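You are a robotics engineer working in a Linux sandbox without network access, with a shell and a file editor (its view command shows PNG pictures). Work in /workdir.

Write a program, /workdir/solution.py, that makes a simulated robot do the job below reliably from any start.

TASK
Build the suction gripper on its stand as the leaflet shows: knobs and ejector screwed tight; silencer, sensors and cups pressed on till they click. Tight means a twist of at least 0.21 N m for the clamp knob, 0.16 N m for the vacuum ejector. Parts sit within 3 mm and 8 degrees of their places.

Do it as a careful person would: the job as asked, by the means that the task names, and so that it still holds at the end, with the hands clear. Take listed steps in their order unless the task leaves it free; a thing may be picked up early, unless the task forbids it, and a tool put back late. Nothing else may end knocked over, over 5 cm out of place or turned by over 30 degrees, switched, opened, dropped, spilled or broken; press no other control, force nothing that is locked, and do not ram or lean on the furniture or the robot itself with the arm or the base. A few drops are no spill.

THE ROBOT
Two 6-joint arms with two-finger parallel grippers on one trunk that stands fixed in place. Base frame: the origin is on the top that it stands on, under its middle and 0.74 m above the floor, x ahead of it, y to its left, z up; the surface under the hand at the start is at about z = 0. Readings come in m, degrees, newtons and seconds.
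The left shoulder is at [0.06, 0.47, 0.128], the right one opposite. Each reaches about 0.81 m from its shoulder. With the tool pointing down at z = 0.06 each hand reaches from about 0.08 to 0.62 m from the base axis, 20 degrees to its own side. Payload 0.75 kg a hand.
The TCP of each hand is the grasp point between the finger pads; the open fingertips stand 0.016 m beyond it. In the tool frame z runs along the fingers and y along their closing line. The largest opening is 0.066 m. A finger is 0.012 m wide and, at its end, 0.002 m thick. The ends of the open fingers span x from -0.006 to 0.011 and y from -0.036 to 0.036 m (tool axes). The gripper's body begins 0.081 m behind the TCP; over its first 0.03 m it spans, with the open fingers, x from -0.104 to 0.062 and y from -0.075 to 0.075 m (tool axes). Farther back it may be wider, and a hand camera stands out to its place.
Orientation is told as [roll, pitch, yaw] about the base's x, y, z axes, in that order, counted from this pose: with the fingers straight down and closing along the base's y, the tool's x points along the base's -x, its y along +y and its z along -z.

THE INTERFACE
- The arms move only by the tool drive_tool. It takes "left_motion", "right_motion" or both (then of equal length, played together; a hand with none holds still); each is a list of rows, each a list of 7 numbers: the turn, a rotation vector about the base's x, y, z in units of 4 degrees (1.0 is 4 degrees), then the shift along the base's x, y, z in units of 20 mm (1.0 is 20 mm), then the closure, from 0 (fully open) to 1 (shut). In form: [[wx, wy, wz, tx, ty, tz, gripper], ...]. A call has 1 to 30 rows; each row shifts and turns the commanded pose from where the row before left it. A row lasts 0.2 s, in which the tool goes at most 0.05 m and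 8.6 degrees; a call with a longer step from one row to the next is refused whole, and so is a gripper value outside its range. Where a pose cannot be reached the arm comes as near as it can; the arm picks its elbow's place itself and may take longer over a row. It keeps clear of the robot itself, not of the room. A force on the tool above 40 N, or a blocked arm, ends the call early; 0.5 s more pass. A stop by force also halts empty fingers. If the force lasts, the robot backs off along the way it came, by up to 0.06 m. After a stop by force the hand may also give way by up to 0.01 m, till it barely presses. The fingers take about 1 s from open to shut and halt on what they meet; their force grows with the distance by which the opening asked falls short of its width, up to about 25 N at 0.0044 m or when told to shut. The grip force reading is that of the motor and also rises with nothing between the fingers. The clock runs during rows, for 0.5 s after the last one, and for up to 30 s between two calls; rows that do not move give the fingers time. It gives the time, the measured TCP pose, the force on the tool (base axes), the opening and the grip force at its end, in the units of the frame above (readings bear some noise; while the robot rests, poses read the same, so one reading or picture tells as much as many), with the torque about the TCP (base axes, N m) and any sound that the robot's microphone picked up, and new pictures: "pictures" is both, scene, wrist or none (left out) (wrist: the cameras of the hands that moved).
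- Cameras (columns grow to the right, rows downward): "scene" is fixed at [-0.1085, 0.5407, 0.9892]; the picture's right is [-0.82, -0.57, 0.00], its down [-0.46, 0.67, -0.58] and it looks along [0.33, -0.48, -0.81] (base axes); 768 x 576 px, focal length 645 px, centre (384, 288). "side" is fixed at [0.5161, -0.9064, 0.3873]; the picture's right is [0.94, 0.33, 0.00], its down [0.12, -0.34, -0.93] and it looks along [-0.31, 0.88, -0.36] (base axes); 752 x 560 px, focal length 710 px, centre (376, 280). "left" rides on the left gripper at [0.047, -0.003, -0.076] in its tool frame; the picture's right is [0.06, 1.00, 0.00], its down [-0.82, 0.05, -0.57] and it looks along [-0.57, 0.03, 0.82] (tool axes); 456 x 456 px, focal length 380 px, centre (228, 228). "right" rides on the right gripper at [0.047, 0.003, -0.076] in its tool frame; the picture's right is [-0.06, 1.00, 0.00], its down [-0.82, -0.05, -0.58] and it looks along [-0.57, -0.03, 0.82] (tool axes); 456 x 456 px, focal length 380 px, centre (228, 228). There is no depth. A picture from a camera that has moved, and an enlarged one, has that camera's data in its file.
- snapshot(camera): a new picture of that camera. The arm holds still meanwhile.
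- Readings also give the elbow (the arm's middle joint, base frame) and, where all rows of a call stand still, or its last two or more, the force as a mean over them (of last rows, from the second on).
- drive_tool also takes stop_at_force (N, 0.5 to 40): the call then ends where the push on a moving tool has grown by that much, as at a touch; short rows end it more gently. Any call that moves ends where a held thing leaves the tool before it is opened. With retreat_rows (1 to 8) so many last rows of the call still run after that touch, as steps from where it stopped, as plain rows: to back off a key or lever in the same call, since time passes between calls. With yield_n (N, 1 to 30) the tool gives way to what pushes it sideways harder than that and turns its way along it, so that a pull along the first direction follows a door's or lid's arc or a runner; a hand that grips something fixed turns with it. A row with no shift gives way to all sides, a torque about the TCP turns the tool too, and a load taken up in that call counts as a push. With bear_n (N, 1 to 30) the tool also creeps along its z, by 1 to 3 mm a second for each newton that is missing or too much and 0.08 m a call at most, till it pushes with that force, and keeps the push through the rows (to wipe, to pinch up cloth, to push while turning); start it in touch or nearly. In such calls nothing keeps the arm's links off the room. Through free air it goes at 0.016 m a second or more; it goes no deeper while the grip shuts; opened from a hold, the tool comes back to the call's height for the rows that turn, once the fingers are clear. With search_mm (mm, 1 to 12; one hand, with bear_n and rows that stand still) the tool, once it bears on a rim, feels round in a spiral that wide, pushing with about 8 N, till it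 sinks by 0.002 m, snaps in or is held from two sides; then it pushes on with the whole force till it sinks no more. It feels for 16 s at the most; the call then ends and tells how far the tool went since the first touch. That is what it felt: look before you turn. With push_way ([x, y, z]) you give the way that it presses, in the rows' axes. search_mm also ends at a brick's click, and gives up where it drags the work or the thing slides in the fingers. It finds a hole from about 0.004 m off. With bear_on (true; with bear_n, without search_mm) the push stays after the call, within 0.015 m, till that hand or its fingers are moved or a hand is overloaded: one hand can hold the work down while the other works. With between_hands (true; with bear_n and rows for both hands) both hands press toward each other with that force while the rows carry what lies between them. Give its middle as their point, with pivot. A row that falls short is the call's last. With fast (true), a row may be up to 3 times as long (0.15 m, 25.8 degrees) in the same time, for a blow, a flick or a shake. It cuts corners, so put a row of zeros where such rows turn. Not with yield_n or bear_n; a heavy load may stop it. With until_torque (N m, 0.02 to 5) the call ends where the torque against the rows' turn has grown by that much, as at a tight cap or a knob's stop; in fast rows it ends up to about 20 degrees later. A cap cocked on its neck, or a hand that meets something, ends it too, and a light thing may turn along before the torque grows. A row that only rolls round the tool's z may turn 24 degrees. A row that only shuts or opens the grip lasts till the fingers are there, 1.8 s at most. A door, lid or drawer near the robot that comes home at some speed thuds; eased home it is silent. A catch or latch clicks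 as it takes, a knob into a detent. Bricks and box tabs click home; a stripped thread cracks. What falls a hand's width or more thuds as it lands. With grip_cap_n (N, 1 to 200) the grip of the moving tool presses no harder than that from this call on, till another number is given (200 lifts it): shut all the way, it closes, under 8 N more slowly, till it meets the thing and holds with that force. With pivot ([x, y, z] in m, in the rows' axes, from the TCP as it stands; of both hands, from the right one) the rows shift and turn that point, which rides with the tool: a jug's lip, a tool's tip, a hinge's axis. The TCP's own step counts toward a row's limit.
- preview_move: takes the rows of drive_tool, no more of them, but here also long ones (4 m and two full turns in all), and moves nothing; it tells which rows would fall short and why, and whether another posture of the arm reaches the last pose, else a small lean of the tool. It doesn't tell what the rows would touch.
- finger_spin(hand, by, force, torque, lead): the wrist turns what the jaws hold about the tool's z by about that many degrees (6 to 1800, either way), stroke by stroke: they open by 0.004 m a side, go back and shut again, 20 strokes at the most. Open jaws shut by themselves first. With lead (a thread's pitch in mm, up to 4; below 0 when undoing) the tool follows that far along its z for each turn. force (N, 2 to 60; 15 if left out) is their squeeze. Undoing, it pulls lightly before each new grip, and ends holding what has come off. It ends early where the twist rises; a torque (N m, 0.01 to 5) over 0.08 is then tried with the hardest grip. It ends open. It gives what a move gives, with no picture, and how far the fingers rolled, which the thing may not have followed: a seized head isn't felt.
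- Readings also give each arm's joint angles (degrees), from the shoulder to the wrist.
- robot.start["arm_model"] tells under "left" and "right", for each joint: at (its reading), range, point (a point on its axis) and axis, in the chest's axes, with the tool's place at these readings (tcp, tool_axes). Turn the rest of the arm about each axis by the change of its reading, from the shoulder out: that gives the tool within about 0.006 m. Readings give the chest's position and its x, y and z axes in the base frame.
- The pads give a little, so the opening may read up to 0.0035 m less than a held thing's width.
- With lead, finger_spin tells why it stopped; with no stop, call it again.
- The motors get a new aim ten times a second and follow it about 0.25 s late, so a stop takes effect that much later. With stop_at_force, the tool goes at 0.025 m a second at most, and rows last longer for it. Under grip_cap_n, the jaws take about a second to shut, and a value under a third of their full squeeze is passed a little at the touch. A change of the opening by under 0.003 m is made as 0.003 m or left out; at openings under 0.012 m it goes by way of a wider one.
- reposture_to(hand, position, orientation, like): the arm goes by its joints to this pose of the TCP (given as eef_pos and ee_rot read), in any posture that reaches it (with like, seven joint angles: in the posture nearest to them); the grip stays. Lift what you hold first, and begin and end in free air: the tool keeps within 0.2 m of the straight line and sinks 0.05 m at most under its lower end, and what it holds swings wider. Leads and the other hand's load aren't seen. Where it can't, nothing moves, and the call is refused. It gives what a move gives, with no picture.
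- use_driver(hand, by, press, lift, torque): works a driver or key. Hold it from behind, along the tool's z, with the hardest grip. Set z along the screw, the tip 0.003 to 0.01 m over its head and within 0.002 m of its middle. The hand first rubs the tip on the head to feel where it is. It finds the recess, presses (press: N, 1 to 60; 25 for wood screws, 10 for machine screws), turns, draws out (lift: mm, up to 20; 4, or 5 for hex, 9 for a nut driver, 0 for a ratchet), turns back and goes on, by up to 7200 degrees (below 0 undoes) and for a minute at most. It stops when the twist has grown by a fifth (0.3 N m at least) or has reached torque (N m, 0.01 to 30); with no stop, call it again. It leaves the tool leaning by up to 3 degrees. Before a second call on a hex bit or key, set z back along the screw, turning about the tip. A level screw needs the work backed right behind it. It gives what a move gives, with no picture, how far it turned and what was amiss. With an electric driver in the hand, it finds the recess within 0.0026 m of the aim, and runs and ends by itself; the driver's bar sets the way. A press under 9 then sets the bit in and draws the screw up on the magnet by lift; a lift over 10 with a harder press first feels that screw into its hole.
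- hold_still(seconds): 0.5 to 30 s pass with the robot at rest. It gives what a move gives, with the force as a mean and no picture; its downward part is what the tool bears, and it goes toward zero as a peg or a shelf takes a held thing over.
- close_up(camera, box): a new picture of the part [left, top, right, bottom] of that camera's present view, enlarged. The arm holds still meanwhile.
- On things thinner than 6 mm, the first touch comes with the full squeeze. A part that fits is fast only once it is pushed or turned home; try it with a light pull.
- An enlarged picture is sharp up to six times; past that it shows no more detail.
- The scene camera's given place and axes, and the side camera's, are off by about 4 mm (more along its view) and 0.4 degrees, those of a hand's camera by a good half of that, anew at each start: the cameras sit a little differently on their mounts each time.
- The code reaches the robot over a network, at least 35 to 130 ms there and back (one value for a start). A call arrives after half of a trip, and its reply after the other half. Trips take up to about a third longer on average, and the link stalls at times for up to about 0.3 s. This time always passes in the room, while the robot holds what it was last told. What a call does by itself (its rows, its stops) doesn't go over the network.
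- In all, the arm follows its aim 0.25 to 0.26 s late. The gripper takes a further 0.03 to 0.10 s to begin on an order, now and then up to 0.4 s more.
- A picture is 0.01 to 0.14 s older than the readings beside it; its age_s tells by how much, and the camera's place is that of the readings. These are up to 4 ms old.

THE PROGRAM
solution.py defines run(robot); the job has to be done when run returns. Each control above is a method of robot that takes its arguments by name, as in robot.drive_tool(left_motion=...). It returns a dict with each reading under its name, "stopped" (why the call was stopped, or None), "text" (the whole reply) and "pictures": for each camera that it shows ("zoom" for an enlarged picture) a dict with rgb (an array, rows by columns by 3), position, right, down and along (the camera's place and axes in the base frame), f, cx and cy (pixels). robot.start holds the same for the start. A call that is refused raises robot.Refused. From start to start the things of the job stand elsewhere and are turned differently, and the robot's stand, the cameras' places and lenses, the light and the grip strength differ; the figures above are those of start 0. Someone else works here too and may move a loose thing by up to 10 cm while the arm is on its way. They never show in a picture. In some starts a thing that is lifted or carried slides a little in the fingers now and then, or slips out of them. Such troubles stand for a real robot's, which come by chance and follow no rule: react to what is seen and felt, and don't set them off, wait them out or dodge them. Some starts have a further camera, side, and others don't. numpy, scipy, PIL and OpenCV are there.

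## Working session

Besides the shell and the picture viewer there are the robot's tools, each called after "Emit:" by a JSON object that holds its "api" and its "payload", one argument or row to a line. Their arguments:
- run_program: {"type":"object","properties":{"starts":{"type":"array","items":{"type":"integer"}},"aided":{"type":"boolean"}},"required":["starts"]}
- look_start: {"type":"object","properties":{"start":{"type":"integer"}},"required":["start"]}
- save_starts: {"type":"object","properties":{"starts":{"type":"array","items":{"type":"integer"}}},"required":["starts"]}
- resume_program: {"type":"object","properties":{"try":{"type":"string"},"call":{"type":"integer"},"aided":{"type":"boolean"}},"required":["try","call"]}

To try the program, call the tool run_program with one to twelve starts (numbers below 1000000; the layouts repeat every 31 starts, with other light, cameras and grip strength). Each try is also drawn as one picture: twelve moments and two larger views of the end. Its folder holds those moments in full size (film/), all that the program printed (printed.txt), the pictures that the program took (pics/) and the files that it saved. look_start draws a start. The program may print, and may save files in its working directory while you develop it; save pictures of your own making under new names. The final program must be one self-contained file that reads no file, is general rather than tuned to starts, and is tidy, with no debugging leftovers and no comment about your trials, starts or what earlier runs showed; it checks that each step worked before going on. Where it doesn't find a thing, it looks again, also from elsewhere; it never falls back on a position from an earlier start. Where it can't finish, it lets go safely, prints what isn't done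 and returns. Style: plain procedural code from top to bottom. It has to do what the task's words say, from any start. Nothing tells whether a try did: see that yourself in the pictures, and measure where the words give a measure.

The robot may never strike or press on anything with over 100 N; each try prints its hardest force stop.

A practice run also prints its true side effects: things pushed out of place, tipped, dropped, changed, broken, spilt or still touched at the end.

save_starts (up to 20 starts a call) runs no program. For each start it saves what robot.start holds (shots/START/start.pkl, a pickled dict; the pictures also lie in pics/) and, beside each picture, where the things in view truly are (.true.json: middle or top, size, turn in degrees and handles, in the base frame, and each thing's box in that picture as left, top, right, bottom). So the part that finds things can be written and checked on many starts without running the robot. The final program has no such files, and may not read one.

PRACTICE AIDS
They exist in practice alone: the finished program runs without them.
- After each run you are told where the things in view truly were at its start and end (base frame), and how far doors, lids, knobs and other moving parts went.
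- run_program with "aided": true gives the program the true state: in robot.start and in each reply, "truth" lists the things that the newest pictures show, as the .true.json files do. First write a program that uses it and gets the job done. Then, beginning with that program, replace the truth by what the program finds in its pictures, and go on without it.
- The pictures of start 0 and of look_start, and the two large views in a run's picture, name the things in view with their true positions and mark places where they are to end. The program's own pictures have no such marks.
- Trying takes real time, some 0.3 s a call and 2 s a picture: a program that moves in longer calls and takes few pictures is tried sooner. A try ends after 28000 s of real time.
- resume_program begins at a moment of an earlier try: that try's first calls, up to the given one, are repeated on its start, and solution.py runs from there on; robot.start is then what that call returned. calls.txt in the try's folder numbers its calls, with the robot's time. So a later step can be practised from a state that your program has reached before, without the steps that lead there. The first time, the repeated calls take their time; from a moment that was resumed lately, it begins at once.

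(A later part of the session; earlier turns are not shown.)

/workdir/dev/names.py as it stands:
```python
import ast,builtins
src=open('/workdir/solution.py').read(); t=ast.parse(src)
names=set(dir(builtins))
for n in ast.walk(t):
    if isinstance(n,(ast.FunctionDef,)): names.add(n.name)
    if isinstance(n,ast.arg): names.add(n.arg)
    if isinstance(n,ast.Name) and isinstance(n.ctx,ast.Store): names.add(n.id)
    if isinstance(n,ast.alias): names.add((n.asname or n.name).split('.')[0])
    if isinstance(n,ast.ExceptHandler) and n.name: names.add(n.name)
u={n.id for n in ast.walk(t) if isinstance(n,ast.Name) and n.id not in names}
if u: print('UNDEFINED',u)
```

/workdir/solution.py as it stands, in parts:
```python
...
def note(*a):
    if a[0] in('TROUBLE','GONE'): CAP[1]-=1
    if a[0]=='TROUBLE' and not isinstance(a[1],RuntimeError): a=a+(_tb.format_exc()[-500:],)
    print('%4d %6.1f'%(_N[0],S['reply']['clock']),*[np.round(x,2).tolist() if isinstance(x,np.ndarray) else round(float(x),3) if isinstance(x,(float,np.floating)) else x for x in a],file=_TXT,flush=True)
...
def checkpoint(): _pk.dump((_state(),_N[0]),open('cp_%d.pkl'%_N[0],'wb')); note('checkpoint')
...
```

Emit:
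{"api": "run_program", "payload": {
  "starts": [222,226,229,231,232,239,240,243,244,245,246,247]
}}

```text
start 222: the program ran to its end; ended at 1316 s after 886 calls; force stops 0; side effects: none; picture: runs/034_start222/film.png
truly, at the start (base frame, m): tool spine middle [0.369, 0.337, 0.023], turned -157.0 degrees; cross arm middle [0.346, 0.189, 0.025], turned -29.0 degrees; stem spring middle [0.418, -0.204, 0.013], turned 108.0 degrees; stem spring middle [0.383, -0.211, 0.013], turned 11.0 degrees; cross arm middle [0.145, -0.04, 0.025], turned 164.0 degrees; stem spring middle [0.462, -0.369, 0.013], turned 25.0 degrees; stem spring middle [0.178, -0.185, 0.013], turned -66.0 degrees; clamp knob middle [0.182, 0.313, 0.01], turned -52.0 degrees; pan sensor middle [0.219, -0.241, 0.008], turned 59.0 degrees; suction cup middle [0.18, -0.3, 0.012], turned -95.0 degrees; suction cup middle [0.349, -0.33, 0.026], turned -164.0 degrees; clamp knob middle [0.483, -0.07, 0.01], turned 92.0 degrees; pan sensor middle [0.443, -0.257, 0.008], turned -20.0 degrees; suction cup middle [0.186, -0.437, 0.012], turned -57.0 degrees; suction cup middle [0.376, -0.508, 0.012], turned 115.0 degrees; vacuum ejector middle [0.222, -0.119, 0.014], turned -82.0 degrees
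truly, at the end (base frame, m): tool spine middle [0.32, -0.04, 0.059], turned -91.0 degrees; cross arm middle [0.321, 0.045, 0.081], turned 89.0 degrees; stem spring middle [0.376, -0.126, 0.085], turned 57.0 degrees; stem spring middle [0.261, -0.124, 0.085], turned -23.0 degrees; cross arm middle [0.319, -0.125, 0.081], turned 89.0 degrees; stem spring middle [0.378, 0.044, 0.085], turned -64.0 degrees; stem spring middle [0.263, 0.045, 0.085], turned -14.0 degrees; clamp knob middle [0.321, 0.045, 0.078], turned -79.0 degrees; pan sensor middle [0.319, -0.084, 0.072], turned 146.0 degrees; suction cup middle [0.379, 0.044, 0.111], turned 112.0 degrees; suction cup middle [0.377, -0.126, 0.111], turned -121.0 degrees; clamp knob middle [0.319, -0.125, 0.078], turned 41.0 degrees; pan sensor middle [0.32, 0.004, 0.072], turned 164.0 degrees; suction cup middle [0.261, -0.124, 0.111], turned -12.0 degrees; suction cup middle [0.263, 0.045, 0.111], turned -67.0 degrees; vacuum ejector middle [0.32, -0.04, 0.075], turned 55.0 degrees
The gripper is built.
snaps 7

start 226: the program ran to its end; ended at 1272 s after 823 calls; force stops 0; side effects: none; picture: runs/034_start226/film.png
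truly, at the start (base frame, m): tool spine middle [0.123, 0.304, 0.023], turned 47.0 degrees; cross arm middle [0.365, 0.131, 0.025], turned -128.0 degrees; stem spring middle [0.288, 0.049, 0.025], turned -81.0 degrees; stem spring middle [0.5, -0.358, 0.013], turned 155.0 degrees; cross arm middle [0.515, 0.247, 0.025], turned 66.0 degrees; stem spring middle [0.177, -0.401, 0.013], turned -23.0 degrees; stem spring middle [0.398, -0.209, 0.013], turned -28.0 degrees; clamp knob middle [0.138, 0.025, 0.01], turned -169.0 degrees; pan sensor middle [0.251, -0.207, 0.008], turned 102.0 degrees; suction cup middle [0.333, -0.236, 0.026], turned -111.0 degrees; suction cup middle [0.176, -0.065, 0.012], turned 17.0 degrees; clamp knob middle [0.307, 0.269, 0.01], turned -24.0 degrees; pan sensor middle [0.118, -0.325, 0.008], turned -98.0 degrees; suction cup middle [0.302, -0.504, 0.012], turned -12.0 degrees; suction cup middle [0.3, -0.329, 0.026], turned -112.0 degrees; vacuum ejector middle [0.468, -0.301, 0.014], turned 106.0 degrees
truly, at the end (base frame, m): tool spine middle [0.32, -0.04, 0.059], turned -90.0 degrees; cross arm middle [0.32, 0.045, 0.081], turned -90.0 degrees; stem spring middle [0.262, 0.045, 0.085], turned -117.0 degrees; stem spring middle [0.377, -0.125, 0.085], turned -172.0 degrees; cross arm middle [0.319, -0.125, 0.081], turned -90.0 degrees; stem spring middle [0.377, 0.045, 0.085], turned -145.0 degrees; stem spring middle [0.262, -0.125, 0.085], turned -54.0 degrees; clamp knob middle [0.32, -0.125, 0.078], turned 145.0 degrees; pan sensor middle [0.32, 0.004, 0.072], turned -177.0 degrees; suction cup middle [0.261, -0.126, 0.111], turned -83.0 degrees; suction cup middle [0.378, 0.045, 0.111], turned 45.0 degrees; clamp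 knob middle [0.32, 0.045, 0.078], turned -79.0 degrees; pan sensor middle [0.32, -0.084, 0.072], turned 174.0 degrees; suction cup middle [0.377, -0.125, 0.111], turned 49.0 degrees; suction cup middle [0.262, 0.045, 0.111], turned 21.0 degrees; vacuum ejector middle [0.32, -0.04, 0.075], turned 108.0 degrees
The gripper is built.
snaps 7

start 229: the program ran to its end; ended at 1349 s after 896 calls; force stops 0; side effects: none; picture: runs/034_start229/film.png
truly, at the start (base frame, m): tool spine middle [0.123, 0.277, 0.023], turned -42.0 degrees; cross arm middle [0.418, 0.16, 0.025], turned -109.0 degrees; stem spring middle [0.177, -0.457, 0.013], turned 130.0 degrees; stem spring middle [0.206, -0.193, 0.013], turned 135.0 degrees; cross arm middle [0.43, 0.388, 0.025], turned -168.0 degrees; stem spring middle [0.445, -0.329, 0.013], turned 130.0 degrees; stem spring middle [0.166, -0.392, 0.013], turned 146.0 degrees; clamp knob middle [0.195, 0.104, 0.01], turned 102.0 degrees; pan sensor middle [0.312, -0.19, 0.008], turned -131.0 degrees; suction cup middle [0.284, -0.294, 0.026], turned 94.0 degrees; suction cup middle [0.359, -0.071, 0.024], turned 89.0 degrees; clamp knob middle [0.456, 0.266, 0.01], turned 86.0 degrees; pan sensor middle [0.485, -0.318, 0.008], turned 119.0 degrees; suction cup middle [0.165, -0.339, 0.012], turned 98.0 degrees; suction cup middle [0.206, -0.277, 0.012], turned -49.0 degrees; vacuum ejector middle [0.351, -0.257, 0.028], turned -15.0 degrees
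truly, at the end (base frame, m): tool spine middle [0.32, -0.04, 0.059], turned 89.0 degrees; cross arm middle [0.321, 0.045, 0.081], turned -90.0 degrees; stem spring middle [0.261, -0.124, 0.085], turned 172.0 degrees; stem spring middle [0.263, 0.045, 0.085], turned -118.0 degrees; cross arm middle [0.319, -0.125, 0.081], turned -90.0 degrees; stem spring middle [0.378, 0.045, 0.085], turned 33.0 degrees; stem spring middle [0.377, -0.125, 0.085], turned 164.0 degrees; clamp knob middle [0.319, -0.125, 0.078], turned 40.0 degrees; pan sensor middle [0.319, -0.084, 0.072], turned 151.0 degrees; suction cup middle [0.377, -0.125, 0.111], turned 94.0 degrees; suction cup middle [0.379, 0.045, 0.111], turned 45.0 degrees; clamp knob middle [0.321, 0.045, 0.078], turned 39.0 degrees; pan sensor middle [0.32, 0.004, 0.072], turned -164.0 degrees; suction cup middle [0.263, 0.045, 0.111], turned 25.0 degrees; suction cup middle [0.261, -0.124, 0.111], turned -34.0 degrees; vacuum ejector middle [0.32, -0.04, 0.075], turned -57.0 degrees
Trouble: the cross arm slipped out of the hand
The gripper is built.
snaps 7

start 231: the program ran to its end; ended at 1360 s after 880 calls; force stops 0; side effects: none; picture: runs/034_start231/film.png
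truly, at the start (base frame, m): tool spine middle [0.215, 0.48, 0.023], turned -85.0 degrees; cross arm middle [0.317, 0.331, 0.025], turned 82.0 degrees; stem spring middle [0.363, 0.119, 0.025], turned -25.0 degrees; stem spring middle [0.182, -0.133, 0.013], turned -70.0 degrees; cross arm middle [0.281, 0.256, 0.025], turned 85.0 degrees; stem spring middle [0.202, -0.171, 0.013], turned 6.0 degrees; stem spring middle [0.29, -0.091, 0.013], turned 140.0 degrees; clamp knob middle [0.425, 0.425, 0.01], turned -136.0 degrees; pan sensor middle [0.192, -0.381, 0.008], turned -145.0 degrees; suction cup middle [0.502, -0.27, 0.012], turned -111.0 degrees; suction cup middle [0.477, -0.157, 0.012], turned 90.0 degrees; clamp knob middle [0.274, 0.571, 0.01], turned 86.0 degrees; pan sensor middle [0.072, -0.245, 0.008], turned 50.0 degrees; suction cup middle [0.417, -0.388, 0.012], turned 95.0 degrees; suction cup middle [0.198, -0.081, 0.012], turned 88.0 degrees; vacuum ejector middle [0.29, -0.041, 0.026], turned -90.0 degrees
truly, at the end (base frame, m): tool spine middle [0.32, 0.06, 0.059], turned -90.0 degrees; cross arm middle [0.319, 0.145, 0.081], turned 90.0 degrees; stem spring middle [0.376, 0.146, 0.085], turned 54.0 degrees; stem spring middle [0.261, 0.145, 0.085], turned 139.0 degrees; cross arm middle [0.32, -0.025, 0.081], turned 92.0 degrees; stem spring middle [0.378, -0.023, 0.085], turned 12.0 degrees; stem spring middle [0.263, -0.027, 0.085], turned 108.0 degrees; clamp knob middle [0.321, -0.025, 0.078], turned 157.0 degrees; pan sensor middle [0.32, 0.016, 0.072], turned 162.0 degrees; suction cup middle [0.261, 0.145, 0.111], turned -176.0 degrees; suction cup middle [0.263, -0.027, 0.111], turned 165.0 degrees; clamp knob middle [0.319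, 0.145, 0.078], turned -4.0 degrees; pan sensor middle [0.32, 0.104, 0.072], turned -163.0 degrees; suction cup middle [0.378, -0.023, 0.111], turned 173.0 degrees; suction cup middle [0.377, 0.146, 0.111], turned 147.0 degrees; vacuum ejector middle [0.32, 0.06, 0.075], turned 165.0 degrees
The gripper is built.
snaps 7

start 232: the program ran to its end; ended at 1432 s after 932 calls; force stops 1, the hardest at 40 N; side effects: none; picture: runs/034_start232/film.png
truly, at the start (base frame, m): tool spine middle [0.239, 0.282, 0.023], turned -170.0 degrees; cross arm middle [0.426, 0.248, 0.025], turned -140.0 degrees; stem spring middle [0.453, -0.131, 0.013], turned -16.0 degrees; stem spring middle [0.179, -0.037, 0.013], turned 90.0 degrees; cross arm middle [0.365, 0.432, 0.025], turned -10.0 degrees; stem spring middle [0.351, -0.234, 0.027], turned 177.0 degrees; stem spring middle [0.47, -0.197, 0.013], turned 82.0 degrees; clamp knob middle [0.299, 0.446, 0.01], turned 68.0 degrees; pan sensor middle [0.11, -0.213, 0.008], turned 92.0 degrees; suction cup middle [0.422, -0.026, 0.012], turned 64.0 degrees; suction cup middle [0.188, 0.143, 0.012], turned 22.0 degrees; clamp knob middle [0.526, 0.412, 0.01], turned 102.0 degrees; pan sensor middle [0.073, -0.147, 0.008], turned 85.0 degrees; suction cup middle [0.281, -0.37, 0.012], turned -44.0 degrees; suction cup middle [0.188, -0.087, 0.012], turned 49.0 degrees; vacuum ejector middle [0.211, 0.007, 0.014], turned 71.0 degrees
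truly, at the end (base frame, m): tool spine middle [0.32, 0.11, 0.059], turned 90.0 degrees; cross arm middle [0.319, 0.196, 0.081], turned -90.0 degrees; stem spring middle [0.262, 0.025, 0.085], turned 21.0 degrees; stem spring middle [0.377, 0.195, 0.085], turned 116.0 degrees; cross arm middle [0.32, 0.025, 0.081], turned -89.0 degrees; stem spring middle [0.262, 0.195, 0.085], turned 45.0 degrees; stem spring middle [0.378, 0.026, 0.085], turned 12.0 degrees; clamp knob middle [0.319, 0.195, 0.078], turned -8.0 degrees; pan sensor middle [0.32, 0.154, 0.072], turned -152.0 degrees; suction cup middle [0.262, 0.025, 0.111], turned -11.0 degrees; suction cup middle [0.261, 0.195, 0.111], turned 174.0 degrees; clamp knob middle [0.32, 0.025, 0.078], turned -17.0 degrees; pan sensor middle [0.32, 0.066, 0.072], turned 22.0 degrees; suction cup middle [0.378, 0.026, 0.111], turned -148.0 degrees; suction cup middle [0.377, 0.196, 0.111], turned 78.0 degrees; vacuum ejector middle [0.32, 0.11, 0.075], turned 71.0 degrees
The gripper is built.
snaps 7

start 239: the program ran to its end; ended at 1286 s after 835 calls; force stops 0; side effects: none; picture: runs/034_start239/film.png
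truly, at the start (base frame, m): tool spine middle [0.066, 0.184, 0.023], turned 86.0 degrees; cross arm middle [0.399, 0.319, 0.025], turned 22.0 degrees; stem spring middle [0.22, -0.17, 0.013], turned 9.0 degrees; stem spring middle [0.17, -0.127, 0.013], turned 122.0 degrees; cross arm middle [0.492, 0.496, 0.025], turned 54.0 degrees; stem spring middle [0.498, -0.225, 0.013], turned -109.0 degrees; stem spring middle [0.291, -0.134, 0.027], turned 44.0 degrees; clamp knob middle [0.373, 0.466, 0.01], turned 87.0 degrees; pan sensor middle [0.403, -0.372, 0.008], turned -35.0 degrees; suction cup middle [0.218, -0.364, 0.012], turned 53.0 degrees; suction cup middle [0.292, 0.151, 0.024], turned 45.0 degrees; clamp knob middle [0.199, 0.33, 0.01], turned 61.0 degrees; pan sensor middle [0.215, -0.29, 0.008], turned -47.0 degrees; suction cup middle [0.317, -0.289, 0.026], turned 169.0 degrees; suction cup middle [0.452, -0.07, 0.012], turned 105.0 degrees; vacuum ejector middle [0.165, -0.182, 0.014], turned -129.0 degrees
truly, at the end (base frame, m): tool spine middle [0.32, 0.11, 0.059], turned 90.0 degrees; cross arm middle [0.32, 0.025, 0.081], turned 89.0 degrees; stem spring middle [0.262, 0.026, 0.085], turned 74.0 degrees; stem spring middle [0.378, 0.193, 0.085], turned -10.0 degrees; cross arm middle [0.32, 0.195, 0.081], turned 89.0 degrees; stem spring middle [0.377, 0.024, 0.085], turned -126.0 degrees; stem spring middle [0.263, 0.195, 0.085], turned -125.0 degrees; clamp knob middle [0.32, 0.195, 0.078], turned -7.0 degrees; pan sensor middle [0.32, 0.066, 0.072], turned 179.0 degrees; suction cup middle [0.378, 0.024, 0.111], turned -53.0 degrees; suction cup middle [0.378, 0.194, 0.111], turned 58.0 degrees; clamp knob middle [0.319, 0.025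, 0.078], turned -8.0 degrees; pan sensor middle [0.32, 0.154, 0.072], turned -168.0 degrees; suction cup middle [0.262, 0.026, 0.111], turned 151.0 degrees; suction cup middle [0.262, 0.196, 0.111], turned 74.0 degrees; vacuum ejector middle [0.32, 0.11, 0.075], turned -91.0 degrees
The gripper is built.
snaps 7

start 240: the program ran to its end; ended at 1565 s after 986 calls; force stops 0; side effects: none; picture: runs/034_start240/film.png
truly, at the start (base frame, m): tool spine middle [0.583, 0.243, 0.023], turned -8.0 degrees; cross arm middle [0.464, 0.415, 0.025], turned -13.0 degrees; stem spring middle [0.287, -0.103, 0.025], turned -144.0 degrees; stem spring middle [0.36, 0.054, 0.025], turned 150.0 degrees; cross arm middle [0.415, 0.152, 0.025], turned 89.0 degrees; stem spring middle [0.498, -0.362, 0.013], turned -42.0 degrees; stem spring middle [0.474, -0.251, 0.013], turned -178.0 degrees; clamp knob middle [0.11, -0.021, 0.01], turned -153.0 degrees; pan sensor middle [0.212, -0.324, 0.008], turned 159.0 degrees; suction cup middle [0.22, 0.036, 0.012], turned 72.0 degrees; suction cup middle [0.406, -0.476, 0.012], turned -139.0 degrees; clamp knob middle [0.405, 0.274, 0.01], turned 51.0 degrees; pan sensor middle [0.125, -0.154, 0.008], turned -146.0 degrees; suction cup middle [0.338, -0.277, 0.026], turned -169.0 degrees; suction cup middle [0.214, -0.467, 0.013], turned -22.0 degrees; vacuum ejector middle [0.44, -0.076, 0.014], turned -156.0 degrees
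truly, at the end (base frame, m): tool spine middle [0.32, -0.04, 0.059], turned -90.0 degrees; cross arm middle [0.319, -0.125, 0.081], turned 90.0 degrees; stem spring middle [0.378, 0.044, 0.085], turned -134.0 degrees; stem spring middle [0.263, 0.045, 0.085], turned 85.0 degrees; cross arm middle [0.32, 0.045, 0.081], turned 90.0 degrees; stem spring middle [0.377, -0.125, 0.085], turned -21.0 degrees; stem spring middle [0.262, -0.124, 0.085], turned 178.0 degrees; clamp knob middle [0.319, -0.125, 0.078], turned -24.0 degrees; pan sensor middle [0.32, -0.084, 0.072], turned 162.0 degrees; suction cup middle [0.378, 0.044, 0.111], turned 14.0 degrees; suction cup middle [0.377, -0.125, 0.111], turned -18.0 degrees; clamp knob middle [0.321, 0.045, 0.078], turned -19.0 degrees; pan sensor middle [0.32, 0.004, 0.072], turned -166.0 degrees; suction cup middle [0.262, 0.045, 0.111], turned -50.0 degrees; suction cup middle [0.261, -0.124, 0.111], turned 112.0 degrees; vacuum ejector middle [0.32, -0.04, 0.075], turned 49.0 degrees
The gripper is built.
snaps 7

start 243: the program ran to its end; ended at 1279 s after 802 calls; force stops 0; side effects: none; picture: runs/034_start243/film.png
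truly, at the start (base frame, m): tool spine middle [0.2, 0.386, 0.023], turned -90.0 degrees; cross arm middle [0.319, 0.287, 0.025], turned 60.0 degrees; stem spring middle [0.215, 0.167, 0.025], turned -139.0 degrees; stem spring middle [0.406, -0.286, 0.013], turned 137.0 degrees; cross arm middle [0.041, 0.213, 0.025], turned 44.0 degrees; stem spring middle [0.272, -0.107, 0.013], turned -70.0 degrees; stem spring middle [0.076, -0.095, 0.013], turned 71.0 degrees; clamp knob middle [0.327, 0.404, 0.01], turned -80.0 degrees; pan sensor middle [0.176, -0.079, 0.008], turned 163.0 degrees; suction cup middle [0.084, -0.16, 0.012], turned -21.0 degrees; suction cup middle [0.346, -0.281, 0.012], turned -3.0 degrees; clamp knob middle [0.268, 0.417, 0.01], turned 34.0 degrees; pan sensor middle [0.346, -0.326, 0.008], turned 53.0 degrees; suction cup middle [0.231, -0.257, 0.026], turned 74.0 degrees; suction cup middle [0.346, -0.397, 0.012], turned 73.0 degrees; vacuum ejector middle [0.21, 0.113, 0.026], turned -109.0 degrees
truly, at the end (base frame, m): tool spine middle [0.22, 0.06, 0.059], turned -91.0 degrees; cross arm middle [0.221, 0.145, 0.081], turned 89.0 degrees; stem spring middle [0.279, 0.143, 0.085], turned -89.0 degrees; stem spring middle [0.163, 0.146, 0.085], turned 32.0 degrees; cross arm middle [0.218, -0.025, 0.081], turned 89.0 degrees; stem spring middle [0.276, -0.026, 0.085], turned -102.0 degrees; stem spring middle [0.161, -0.024, 0.085], turned -165.0 degrees; clamp knob middle [0.221, 0.145, 0.078], turned -140.0 degrees; pan sensor middle [0.221, 0.104, 0.072], turned -107.0 degrees; suction cup middle [0.279, 0.144, 0.111], turned -159.0 degrees; suction cup middle [0.16, -0.024, 0.111], turned 60.0 degrees; clamp knob middle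 [0.219, -0.025, 0.078], turned -36.0 degrees; pan sensor middle [0.219, 0.016, 0.072], turned -5.0 degrees; suction cup middle [0.163, 0.145, 0.111], turned -31.0 degrees; suction cup middle [0.276, -0.026, 0.111], turned 114.0 degrees; vacuum ejector middle [0.22, 0.06, 0.075], turned -120.0 degrees
The gripper is built.
snaps 7

start 244: the program ran to its end; ended at 1569 s after 1007 calls; force stops 0; side effects: none; picture: runs/034_start244/film.png
truly, at the start (base frame, m): tool spine middle [0.32, 0.304, 0.023], turned 168.0 degrees; cross arm middle [0.105, 0.231, 0.025], turned 112.0 degrees; stem spring middle [0.272, -0.237, 0.027], turned -81.0 degrees; stem spring middle [0.156, -0.329, 0.013], turned -143.0 degrees; cross arm middle [0.07, 0.32, 0.025], turned -90.0 degrees; stem spring middle [0.393, -0.361, 0.013], turned 45.0 degrees; stem spring middle [0.455, -0.145, 0.013], turned -130.0 degrees; clamp knob middle [0.371, 0.221, 0.01], turned -175.0 degrees; pan sensor middle [0.42, 0.081, 0.008], turned -96.0 degrees; suction cup middle [0.305, -0.188, 0.026], turned -164.0 degrees; suction cup middle [0.436, -0.3, 0.012], turned -29.0 degrees; clamp knob middle [0.22, 0.47, 0.01], turned 34.0 degrees; pan sensor middle [0.109, -0.306, 0.008], turned -89.0 degrees; suction cup middle [0.256, -0.369, 0.012], turned -77.0 degrees; suction cup middle [0.229, -0.057, 0.02], turned 161.0 degrees; vacuum ejector middle [0.429, 0.18, 0.014], turned 72.0 degrees
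truly, at the end (base frame, m): tool spine middle [0.27, 0.11, 0.059], turned 90.0 degrees; cross arm middle [0.271, 0.195, 0.081], turned -90.0 degrees; stem spring middle [0.328, 0.195, 0.085], turned -96.0 degrees; stem spring middle [0.213, 0.195, 0.085], turned 41.0 degrees; cross arm middle [0.27, 0.026, 0.081], turned -90.0 degrees; stem spring middle [0.327, 0.025, 0.085], turned -161.0 degrees; stem spring middle [0.212, 0.026, 0.085], turned -133.0 degrees; clamp knob middle [0.27, 0.025, 0.078], turned 102.0 degrees; pan sensor middle [0.27, 0.154, 0.072], turned -167.0 degrees; suction cup middle [0.212, 0.026, 0.111], turned 46.0 degrees; suction cup middle [0.329, 0.195, 0.111], turned 180.0 degrees; clamp knob middle [0.27, 0.195, 0.078], turned -4.0 degrees; pan sensor middle [0.27, 0.066, 0.072], turned -77.0 degrees; suction cup middle [0.213, 0.195, 0.111], turned 148.0 degrees; suction cup middle [0.328, 0.025, 0.111], turned -173.0 degrees; vacuum ejector middle [0.27, 0.11, 0.075], turned 85.0 degrees
Trouble: a straight move is out of reach
Trouble: the cup did not stay on its seat
Trouble: the cup did not stay on its seat
Trouble: no hand can take the cup
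The gripper is built.
snaps 7

start 245: the program ran to its end; ended at 1368 s after 867 calls; force stops 0; side effects: none; picture: runs/034_start245/film.png
truly, at the start (base frame, m): tool spine middle [0.117, 0.204, 0.023], turned -77.0 degrees; cross arm middle [0.441, 0.188, 0.025], turned 54.0 degrees; stem spring middle [0.341, -0.4, 0.013], turned -120.0 degrees; stem spring middle [0.23, -0.031, 0.013], turned 1.0 degrees; cross arm middle [0.364, 0.287, 0.025], turned 102.0 degrees; stem spring middle [0.222, -0.337, 0.013], turned -13.0 degrees; stem spring middle [0.166, -0.298, 0.013], turned -179.0 degrees; clamp knob middle [0.307, 0.206, 0.01], turned -4.0 degrees; pan sensor middle [0.572, -0.235, 0.008], turned -175.0 degrees; suction cup middle [0.32, 0.114, 0.024], turned -141.0 degrees; suction cup middle [0.446, -0.321, 0.012], turned 72.0 degrees; clamp knob middle [0.384, 0.382, 0.01], turned 140.0 degrees; pan sensor middle [0.491, -0.13, 0.008], turned 108.0 degrees; suction cup middle [0.204, -0.401, 0.012], turned -142.0 degrees; suction cup middle [0.413, -0.406, 0.012], turned 69.0 degrees; vacuum ejector middle [0.49, -0.062, 0.014], turned -74.0 degrees
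truly, at the end (base frame, m): tool spine middle [0.32, 0.06, 0.059], turned -90.0 degrees; cross arm middle [0.32, 0.145, 0.081], turned 90.0 degrees; stem spring middle [0.263, 0.145, 0.085], turned 91.0 degrees; stem spring middle [0.378, 0.145, 0.085], turned 137.0 degrees; cross arm middle [0.32, -0.025, 0.081], turned 90.0 degrees; stem spring middle [0.262, -0.025, 0.085], turned 39.0 degrees; stem spring middle [0.378, -0.025, 0.085], turned -171.0 degrees; clamp knob middle [0.319, -0.025, 0.078], turned -19.0 degrees; pan sensor middle [0.32, 0.016, 0.072], turned 135.0 degrees; suction cup middle [0.378, 0.145, 0.111], turned -112.0 degrees; suction cup middle [0.378, -0.025, 0.111], turned -3.0 degrees; clamp knob middle [0.32, 0.145, 0.078], turned 100.0 degrees; pan sensor middle [0.32, 0.104, 0.072], turned 170.0 degrees; suction cup middle [0.262, 0.145, 0.111], turned 70.0 degrees; suction cup middle [0.262, -0.025, 0.111], turned 110.0 degrees; vacuum ejector middle [0.32, 0.06, 0.075], turned 24.0 degrees
The gripper is built.
snaps 7

start 246: the program ran to its end; ended at 1482 s after 942 calls; force stops 0; side effects: none; picture: runs/034_start246/film.png
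truly, at the start (base frame, m): tool spine middle [0.231, 0.397, 0.023], turned 25.0 degrees; cross arm middle [0.31, 0.188, 0.025], turned -54.0 degrees; stem spring middle [0.476, -0.159, 0.013], turned -19.0 degrees; stem spring middle [0.329, -0.099, 0.025], turned 115.0 degrees; cross arm middle [0.44, 0.352, 0.025], turned 58.0 degrees; stem spring middle [0.381, -0.264, 0.027], turned 180.0 degrees; stem spring middle [0.379, -0.498, 0.013], turned 27.0 degrees; clamp knob middle [0.447, 0.122, 0.01], turned 146.0 degrees; pan sensor middle [0.171, -0.096, 0.008], turned -48.0 degrees; suction cup middle [0.475, -0.347, 0.012], turned 122.0 degrees; suction cup middle [0.194, -0.375, 0.012], turned -180.0 degrees; clamp knob middle [0.093, -0.003, 0.01], turned -95.0 degrees; pan sensor middle [0.214, -0.453, 0.008], turned 85.0 degrees; suction cup middle [0.313, -0.342, 0.026], turned 37.0 degrees; suction cup middle [0.203, -0.292, 0.012], turned -116.0 degrees; vacuum ejector middle [0.38, 0.071, 0.026], turned 39.0 degrees
truly, at the end (base frame, m): tool spine middle [0.32, -0.04, 0.059], turned 90.0 degrees; cross arm middle [0.321, -0.125, 0.081], turned -89.0 degrees; stem spring middle [0.263, -0.125, 0.085], turned -156.0 degrees; stem spring middle [0.377, 0.046, 0.085], turned 88.0 degrees; cross arm middle [0.32, 0.045, 0.081], turned 90.0 degrees; stem spring middle [0.262, 0.045, 0.085], turned 144.0 degrees; stem spring middle [0.378, -0.124, 0.085], turned 82.0 degrees; clamp knob middle [0.32, 0.045, 0.078], turned 162.0 degrees; pan sensor middle [0.32, 0.004, 0.072], turned -136.0 degrees; suction cup middle [0.379, -0.124, 0.111], turned 168.0 degrees; suction cup middle [0.378, 0.046, 0.111], turned 56.0 degrees; clamp knob middle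 [0.32, -0.125, 0.078], turned 38.0 degrees; pan sensor middle [0.32, -0.084, 0.072], turned 147.0 degrees; suction cup middle [0.263, -0.126, 0.111], turned 95.0 degrees; suction cup middle [0.262, 0.045, 0.111], turned 2.0 degrees; vacuum ejector middle [0.32, -0.04, 0.075], turned -10.0 degrees
The gripper is built.
snaps 7

start 247: the program ran to its end; ended at 1363 s after 867 calls; force stops 0; side effects: none; picture: runs/034_start247/film.png
truly, at the start (base frame, m): tool spine middle [0.233, 0.253, 0.023], turned 169.0 degrees; cross arm middle [0.405, 0.162, 0.025], turned 32.0 degrees; stem spring middle [0.255, -0.172, 0.027], turned 131.0 degrees; stem spring middle [0.348, -0.369, 0.013], turned -111.0 degrees; cross arm middle [0.437, 0.329, 0.025], turned -179.0 degrees; stem spring middle [0.32, -0.042, 0.025], turned 133.0 degrees; stem spring middle [0.264, -0.078, 0.013], turned 147.0 degrees; clamp knob middle [0.373, 0.459, 0.01], turned -80.0 degrees; pan sensor middle [0.101, -0.204, 0.008], turned 56.0 degrees; suction cup middle [0.431, -0.124, 0.012], turned 26.0 degrees; suction cup middle [0.235, 0.14, 0.024], turned 130.0 degrees; clamp knob middle [0.258, 0.379, 0.01], turned -118.0 degrees; pan sensor middle [0.375, -0.052, 0.008], turned 136.0 degrees; suction cup middle [0.306, -0.287, 0.026], turned 142.0 degrees; suction cup middle [0.262, -0.226, 0.026], turned -80.0 degrees; vacuum ejector middle [0.182, -0.409, 0.014], turned 24.0 degrees
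truly, at the end (base frame, m): tool spine middle [0.27, 0.06, 0.059], turned 90.0 degrees; cross arm middle [0.27, -0.025, 0.081], turned 89.0 degrees; stem spring middle [0.212, 0.145, 0.085], turned -13.0 degrees; stem spring middle [0.328, -0.026, 0.085], turned 54.0 degrees; cross arm middle [0.27, 0.145, 0.081], turned -90.0 degrees; stem spring middle [0.327, 0.144, 0.085], turned 27.0 degrees; stem spring middle [0.212, -0.024, 0.085], turned 135.0 degrees; clamp knob middle [0.27, 0.145, 0.078], turned 163.0 degrees; pan sensor middle [0.27, 0.016, 0.072], turned 149.0 degrees; suction cup middle [0.212, -0.024, 0.111], turned 21.0 degrees; suction cup middle [0.328, 0.144, 0.111], turned -173.0 degrees; clamp knob middle [0.27, -0.025, 0.078], turned 154.0 degrees; pan sensor middle [0.27, 0.104, 0.072], turned -90.0 degrees; suction cup middle [0.328, -0.026, 0.111], turned -177.0 degrees; suction cup middle [0.212, 0.145, 0.111], turned 174.0 degrees; vacuum ejector middle [0.27, 0.06, 0.075], turned -77.0 degrees
The gripper is built.
snaps 7
```

```bash
cd /workdir && cp -r src src_bak_034 && cat > dev/final.sh <<'EOF'
#!/bin/bash
# hook-free build
cd /workdir; cat src/0_head.txt src/[a-z]_*.py | grep -v '^ *note(\|^ *checkpoint()' | python3 -c "import sys,re; sys.stdout.write(re.sub(r'\n+(\n# -----)', r'\n\n\1', sys.stdin.read()).rstrip()+'\n')" > solution.py; python3 -m py_compile solution.py && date
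python3 dev/names.py; awk 'length>120' solution.py | wc -l; wc -l solution.py
EOF
bash dev/final.sh; grep -n -B14 -A6 STOPPED runs/034_start232/notes.txt | grep -v "torque" | grep -B14 -A8 "STOPPED.*force" | cut -c1-200
```

```text
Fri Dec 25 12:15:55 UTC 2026
0
2651 solution.py
586- 845 1311.7 feel cup agree 0.951 shift [0.11, -0.02, -1.19] turn [0.53, 0.36, 0.18]
587- 845 1311.7 seat 0.921 57 [0.0, -0.06, 0.0] [-0.17, -0.0, -0.15]
588- 845 1311.7 seen 1 0.855 1.028 0.638 0.032
589- 848 1314.9 measure cup 0.983 1.0 [-0.08, -0.82, 1.0] [0.98, -0.22, 0.0]
590- 848 1314.9 checkpoint
591- 851 1323.8 measure cup 0.872 1.0 [-0.9, 0.35, 0.78] [0.09, -0.19, -0.0]
592- 857 1330.1 touch left 12 [1.08, -1.25, -0.28] [5.4, -8.1, 1.2]
593- 858 1331.8 press 12 [5.31, -6.71, 12.13] [-1.66, 2.69, -1.01] 0
594- 859 1333.6 press 16 [-0.4, 0.52, 11.51] [-1.99, 3.3, -1.26] 0
595- 860 1335.4 press 20 [3.43, -4.38, 17.47] [-1.96, 3.31, -1.35] 0
596- 861 1337.2 press 24 [2.13, -3.11, 20.28] [-1.96, 3.31, -1.45] 0
597- 862 1338.9 press 28 [7.99, -10.55, 28.27] [-1.85, 3.38, -1.86] 0
598- 863 1340.7 press 32 [9.81, -12.68, 32.77] [-1.94, 3.45, -1.88] 0
599- 864 1342.4 press 36 [5.68, -8.04, 32.09] [-2.15, 3.58, -1.96] 0
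600: 865 1343.9 STOPPED drive_tool stopped in row 5 (left hand): the force on the tool passed its limit at 40 N (the readings are from after the stop); the commanded pose is now the measured one
601- 865 1343.9 press 40 [8.84, -13.41, 36.54] [-2.08, 3.34, -1.18] 0
602- 868 1346.0 measure cup 0.841 1.0 [-0.74, 0.81, 0.79] [0.11, -0.2, -0.0]
603- 868 1346.0 checkpoint
604- 870 1347.8 measure cup 0.848 1.0 [-0.96, 0.66, 0.8] [0.02, -0.29, -0.0]
605- 876 1354.5 touch left 12 [0.58, 0.95, -0.07] [1.0, -2.8, 1.3]
606- 877 1356.3 press 12 [-0.56, 1.76, 7.9] [-0.23, 0.52, -0.5] 0
```

```bash
cd /workdir && grep -n "TROUBLE\|GONE\|=== STEP\| plan " runs/034_start244/notes.txt | cut -c1-170 | tail -42
```

```text
93: 127  268.6 plan cross arm left 0 0.006 1.44 False
115: 151  299.5 === STEP 3 knob cpu 25.437 MB 120
116: 151  299.5 plan knob left 0 0.007 1.9 False
158: 223  417.4 === STEP 4 knob cpu 27.092 MB 120
159: 223  417.4 plan knob left 0 0.007 2.0 False
160: 227  430.1 plan knob left 0 0.007 2.9 False
203: 309  559.3 === STEP 5 ejector cpu 29.587 MB 120
204: 309  559.3 plan ejector left 45 0.008 6.91 [0.41, 0.16, 0.0]
212: 325  584.3 plan ejector left 0 0.011 1.14 False
253: 392  685.1 === STEP 6 silencer cpu 32.759 MB 120
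254: 392  685.1 plan silencer left 0 0.008 1.12 False
285: 434  732.9 === STEP 7 sensor cpu 35.032 MB 120
286: 434  732.9 plan sensor left 52 0.005 3.11 False
331: 494  808.2 === STEP 8 sensor cpu 38.761 MB 121
332: 494  808.2 plan sensor right -45 0.005 5.62 False
362: 534  872.0 === STEP 9 spring cpu 42.432 MB 121
363: 534  872.0 plan spring right 45 0.005 3.29 False
371: 547  903.1 TROUBLE a straight move is out of reach
376: 555  923.0 plan spring left 0 0.009 1.19 False
401: 585  962.7 === STEP 10 spring cpu 48.21 MB 121
402: 585  962.7 plan spring right 35 0.009 2.34 False
430: 620 1008.7 === STEP 11 spring cpu 50.984 MB 121
431: 620 1008.7 plan spring right 0 0.009 1.37 False
454: 651 1058.5 === STEP 12 spring cpu 54.031 MB 121
455: 651 1058.5 plan spring right 0 0.009 1.17 False
479: 680 1092.9 === STEP 13 cup cpu 57.029 MB 121
480: 680 1092.9 plan cup right 45 0.009 4.88 False
544: 755 1177.6 GONE
546: 755 1177.6 plan cup right 45 0.009 5.01 False
573: 796 1236.4 === STEP 14 cup cpu 63.608 MB 122
574: 796 1236.4 plan cup right 45 0.009 4.85 False
616: 853 1319.8 === STEP 15 cup cpu 66.034 MB 122
617: 853 1319.8 plan cup right 30 0.009 3.78 False
640: 884 1364.1 GONE
642: 884 1364.1 plan cup right 125 0.004 12.69 [0.14, -0.246, 0.017]
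643: 886 1377.3 TROUBLE no hand can take the cup
646: 888 1389.9 plan cup left 30 0.009 4.37 False
648: 890 1397.1 plan cup left 30 0.004 9.94 [0.41, 0.26, 0.0]
656: 906 1425.9 plan cup left 0 0.009 1.19 False
685: 945 1472.1 === STEP 16 cup cpu 81.012 MB 122
686: 945 1472.1 plan cup left 125 0.004 13.45 [0.41, 0.168, 0.017]
694: 962 1506.2 plan cup left 15 0.009 1.89 False
```

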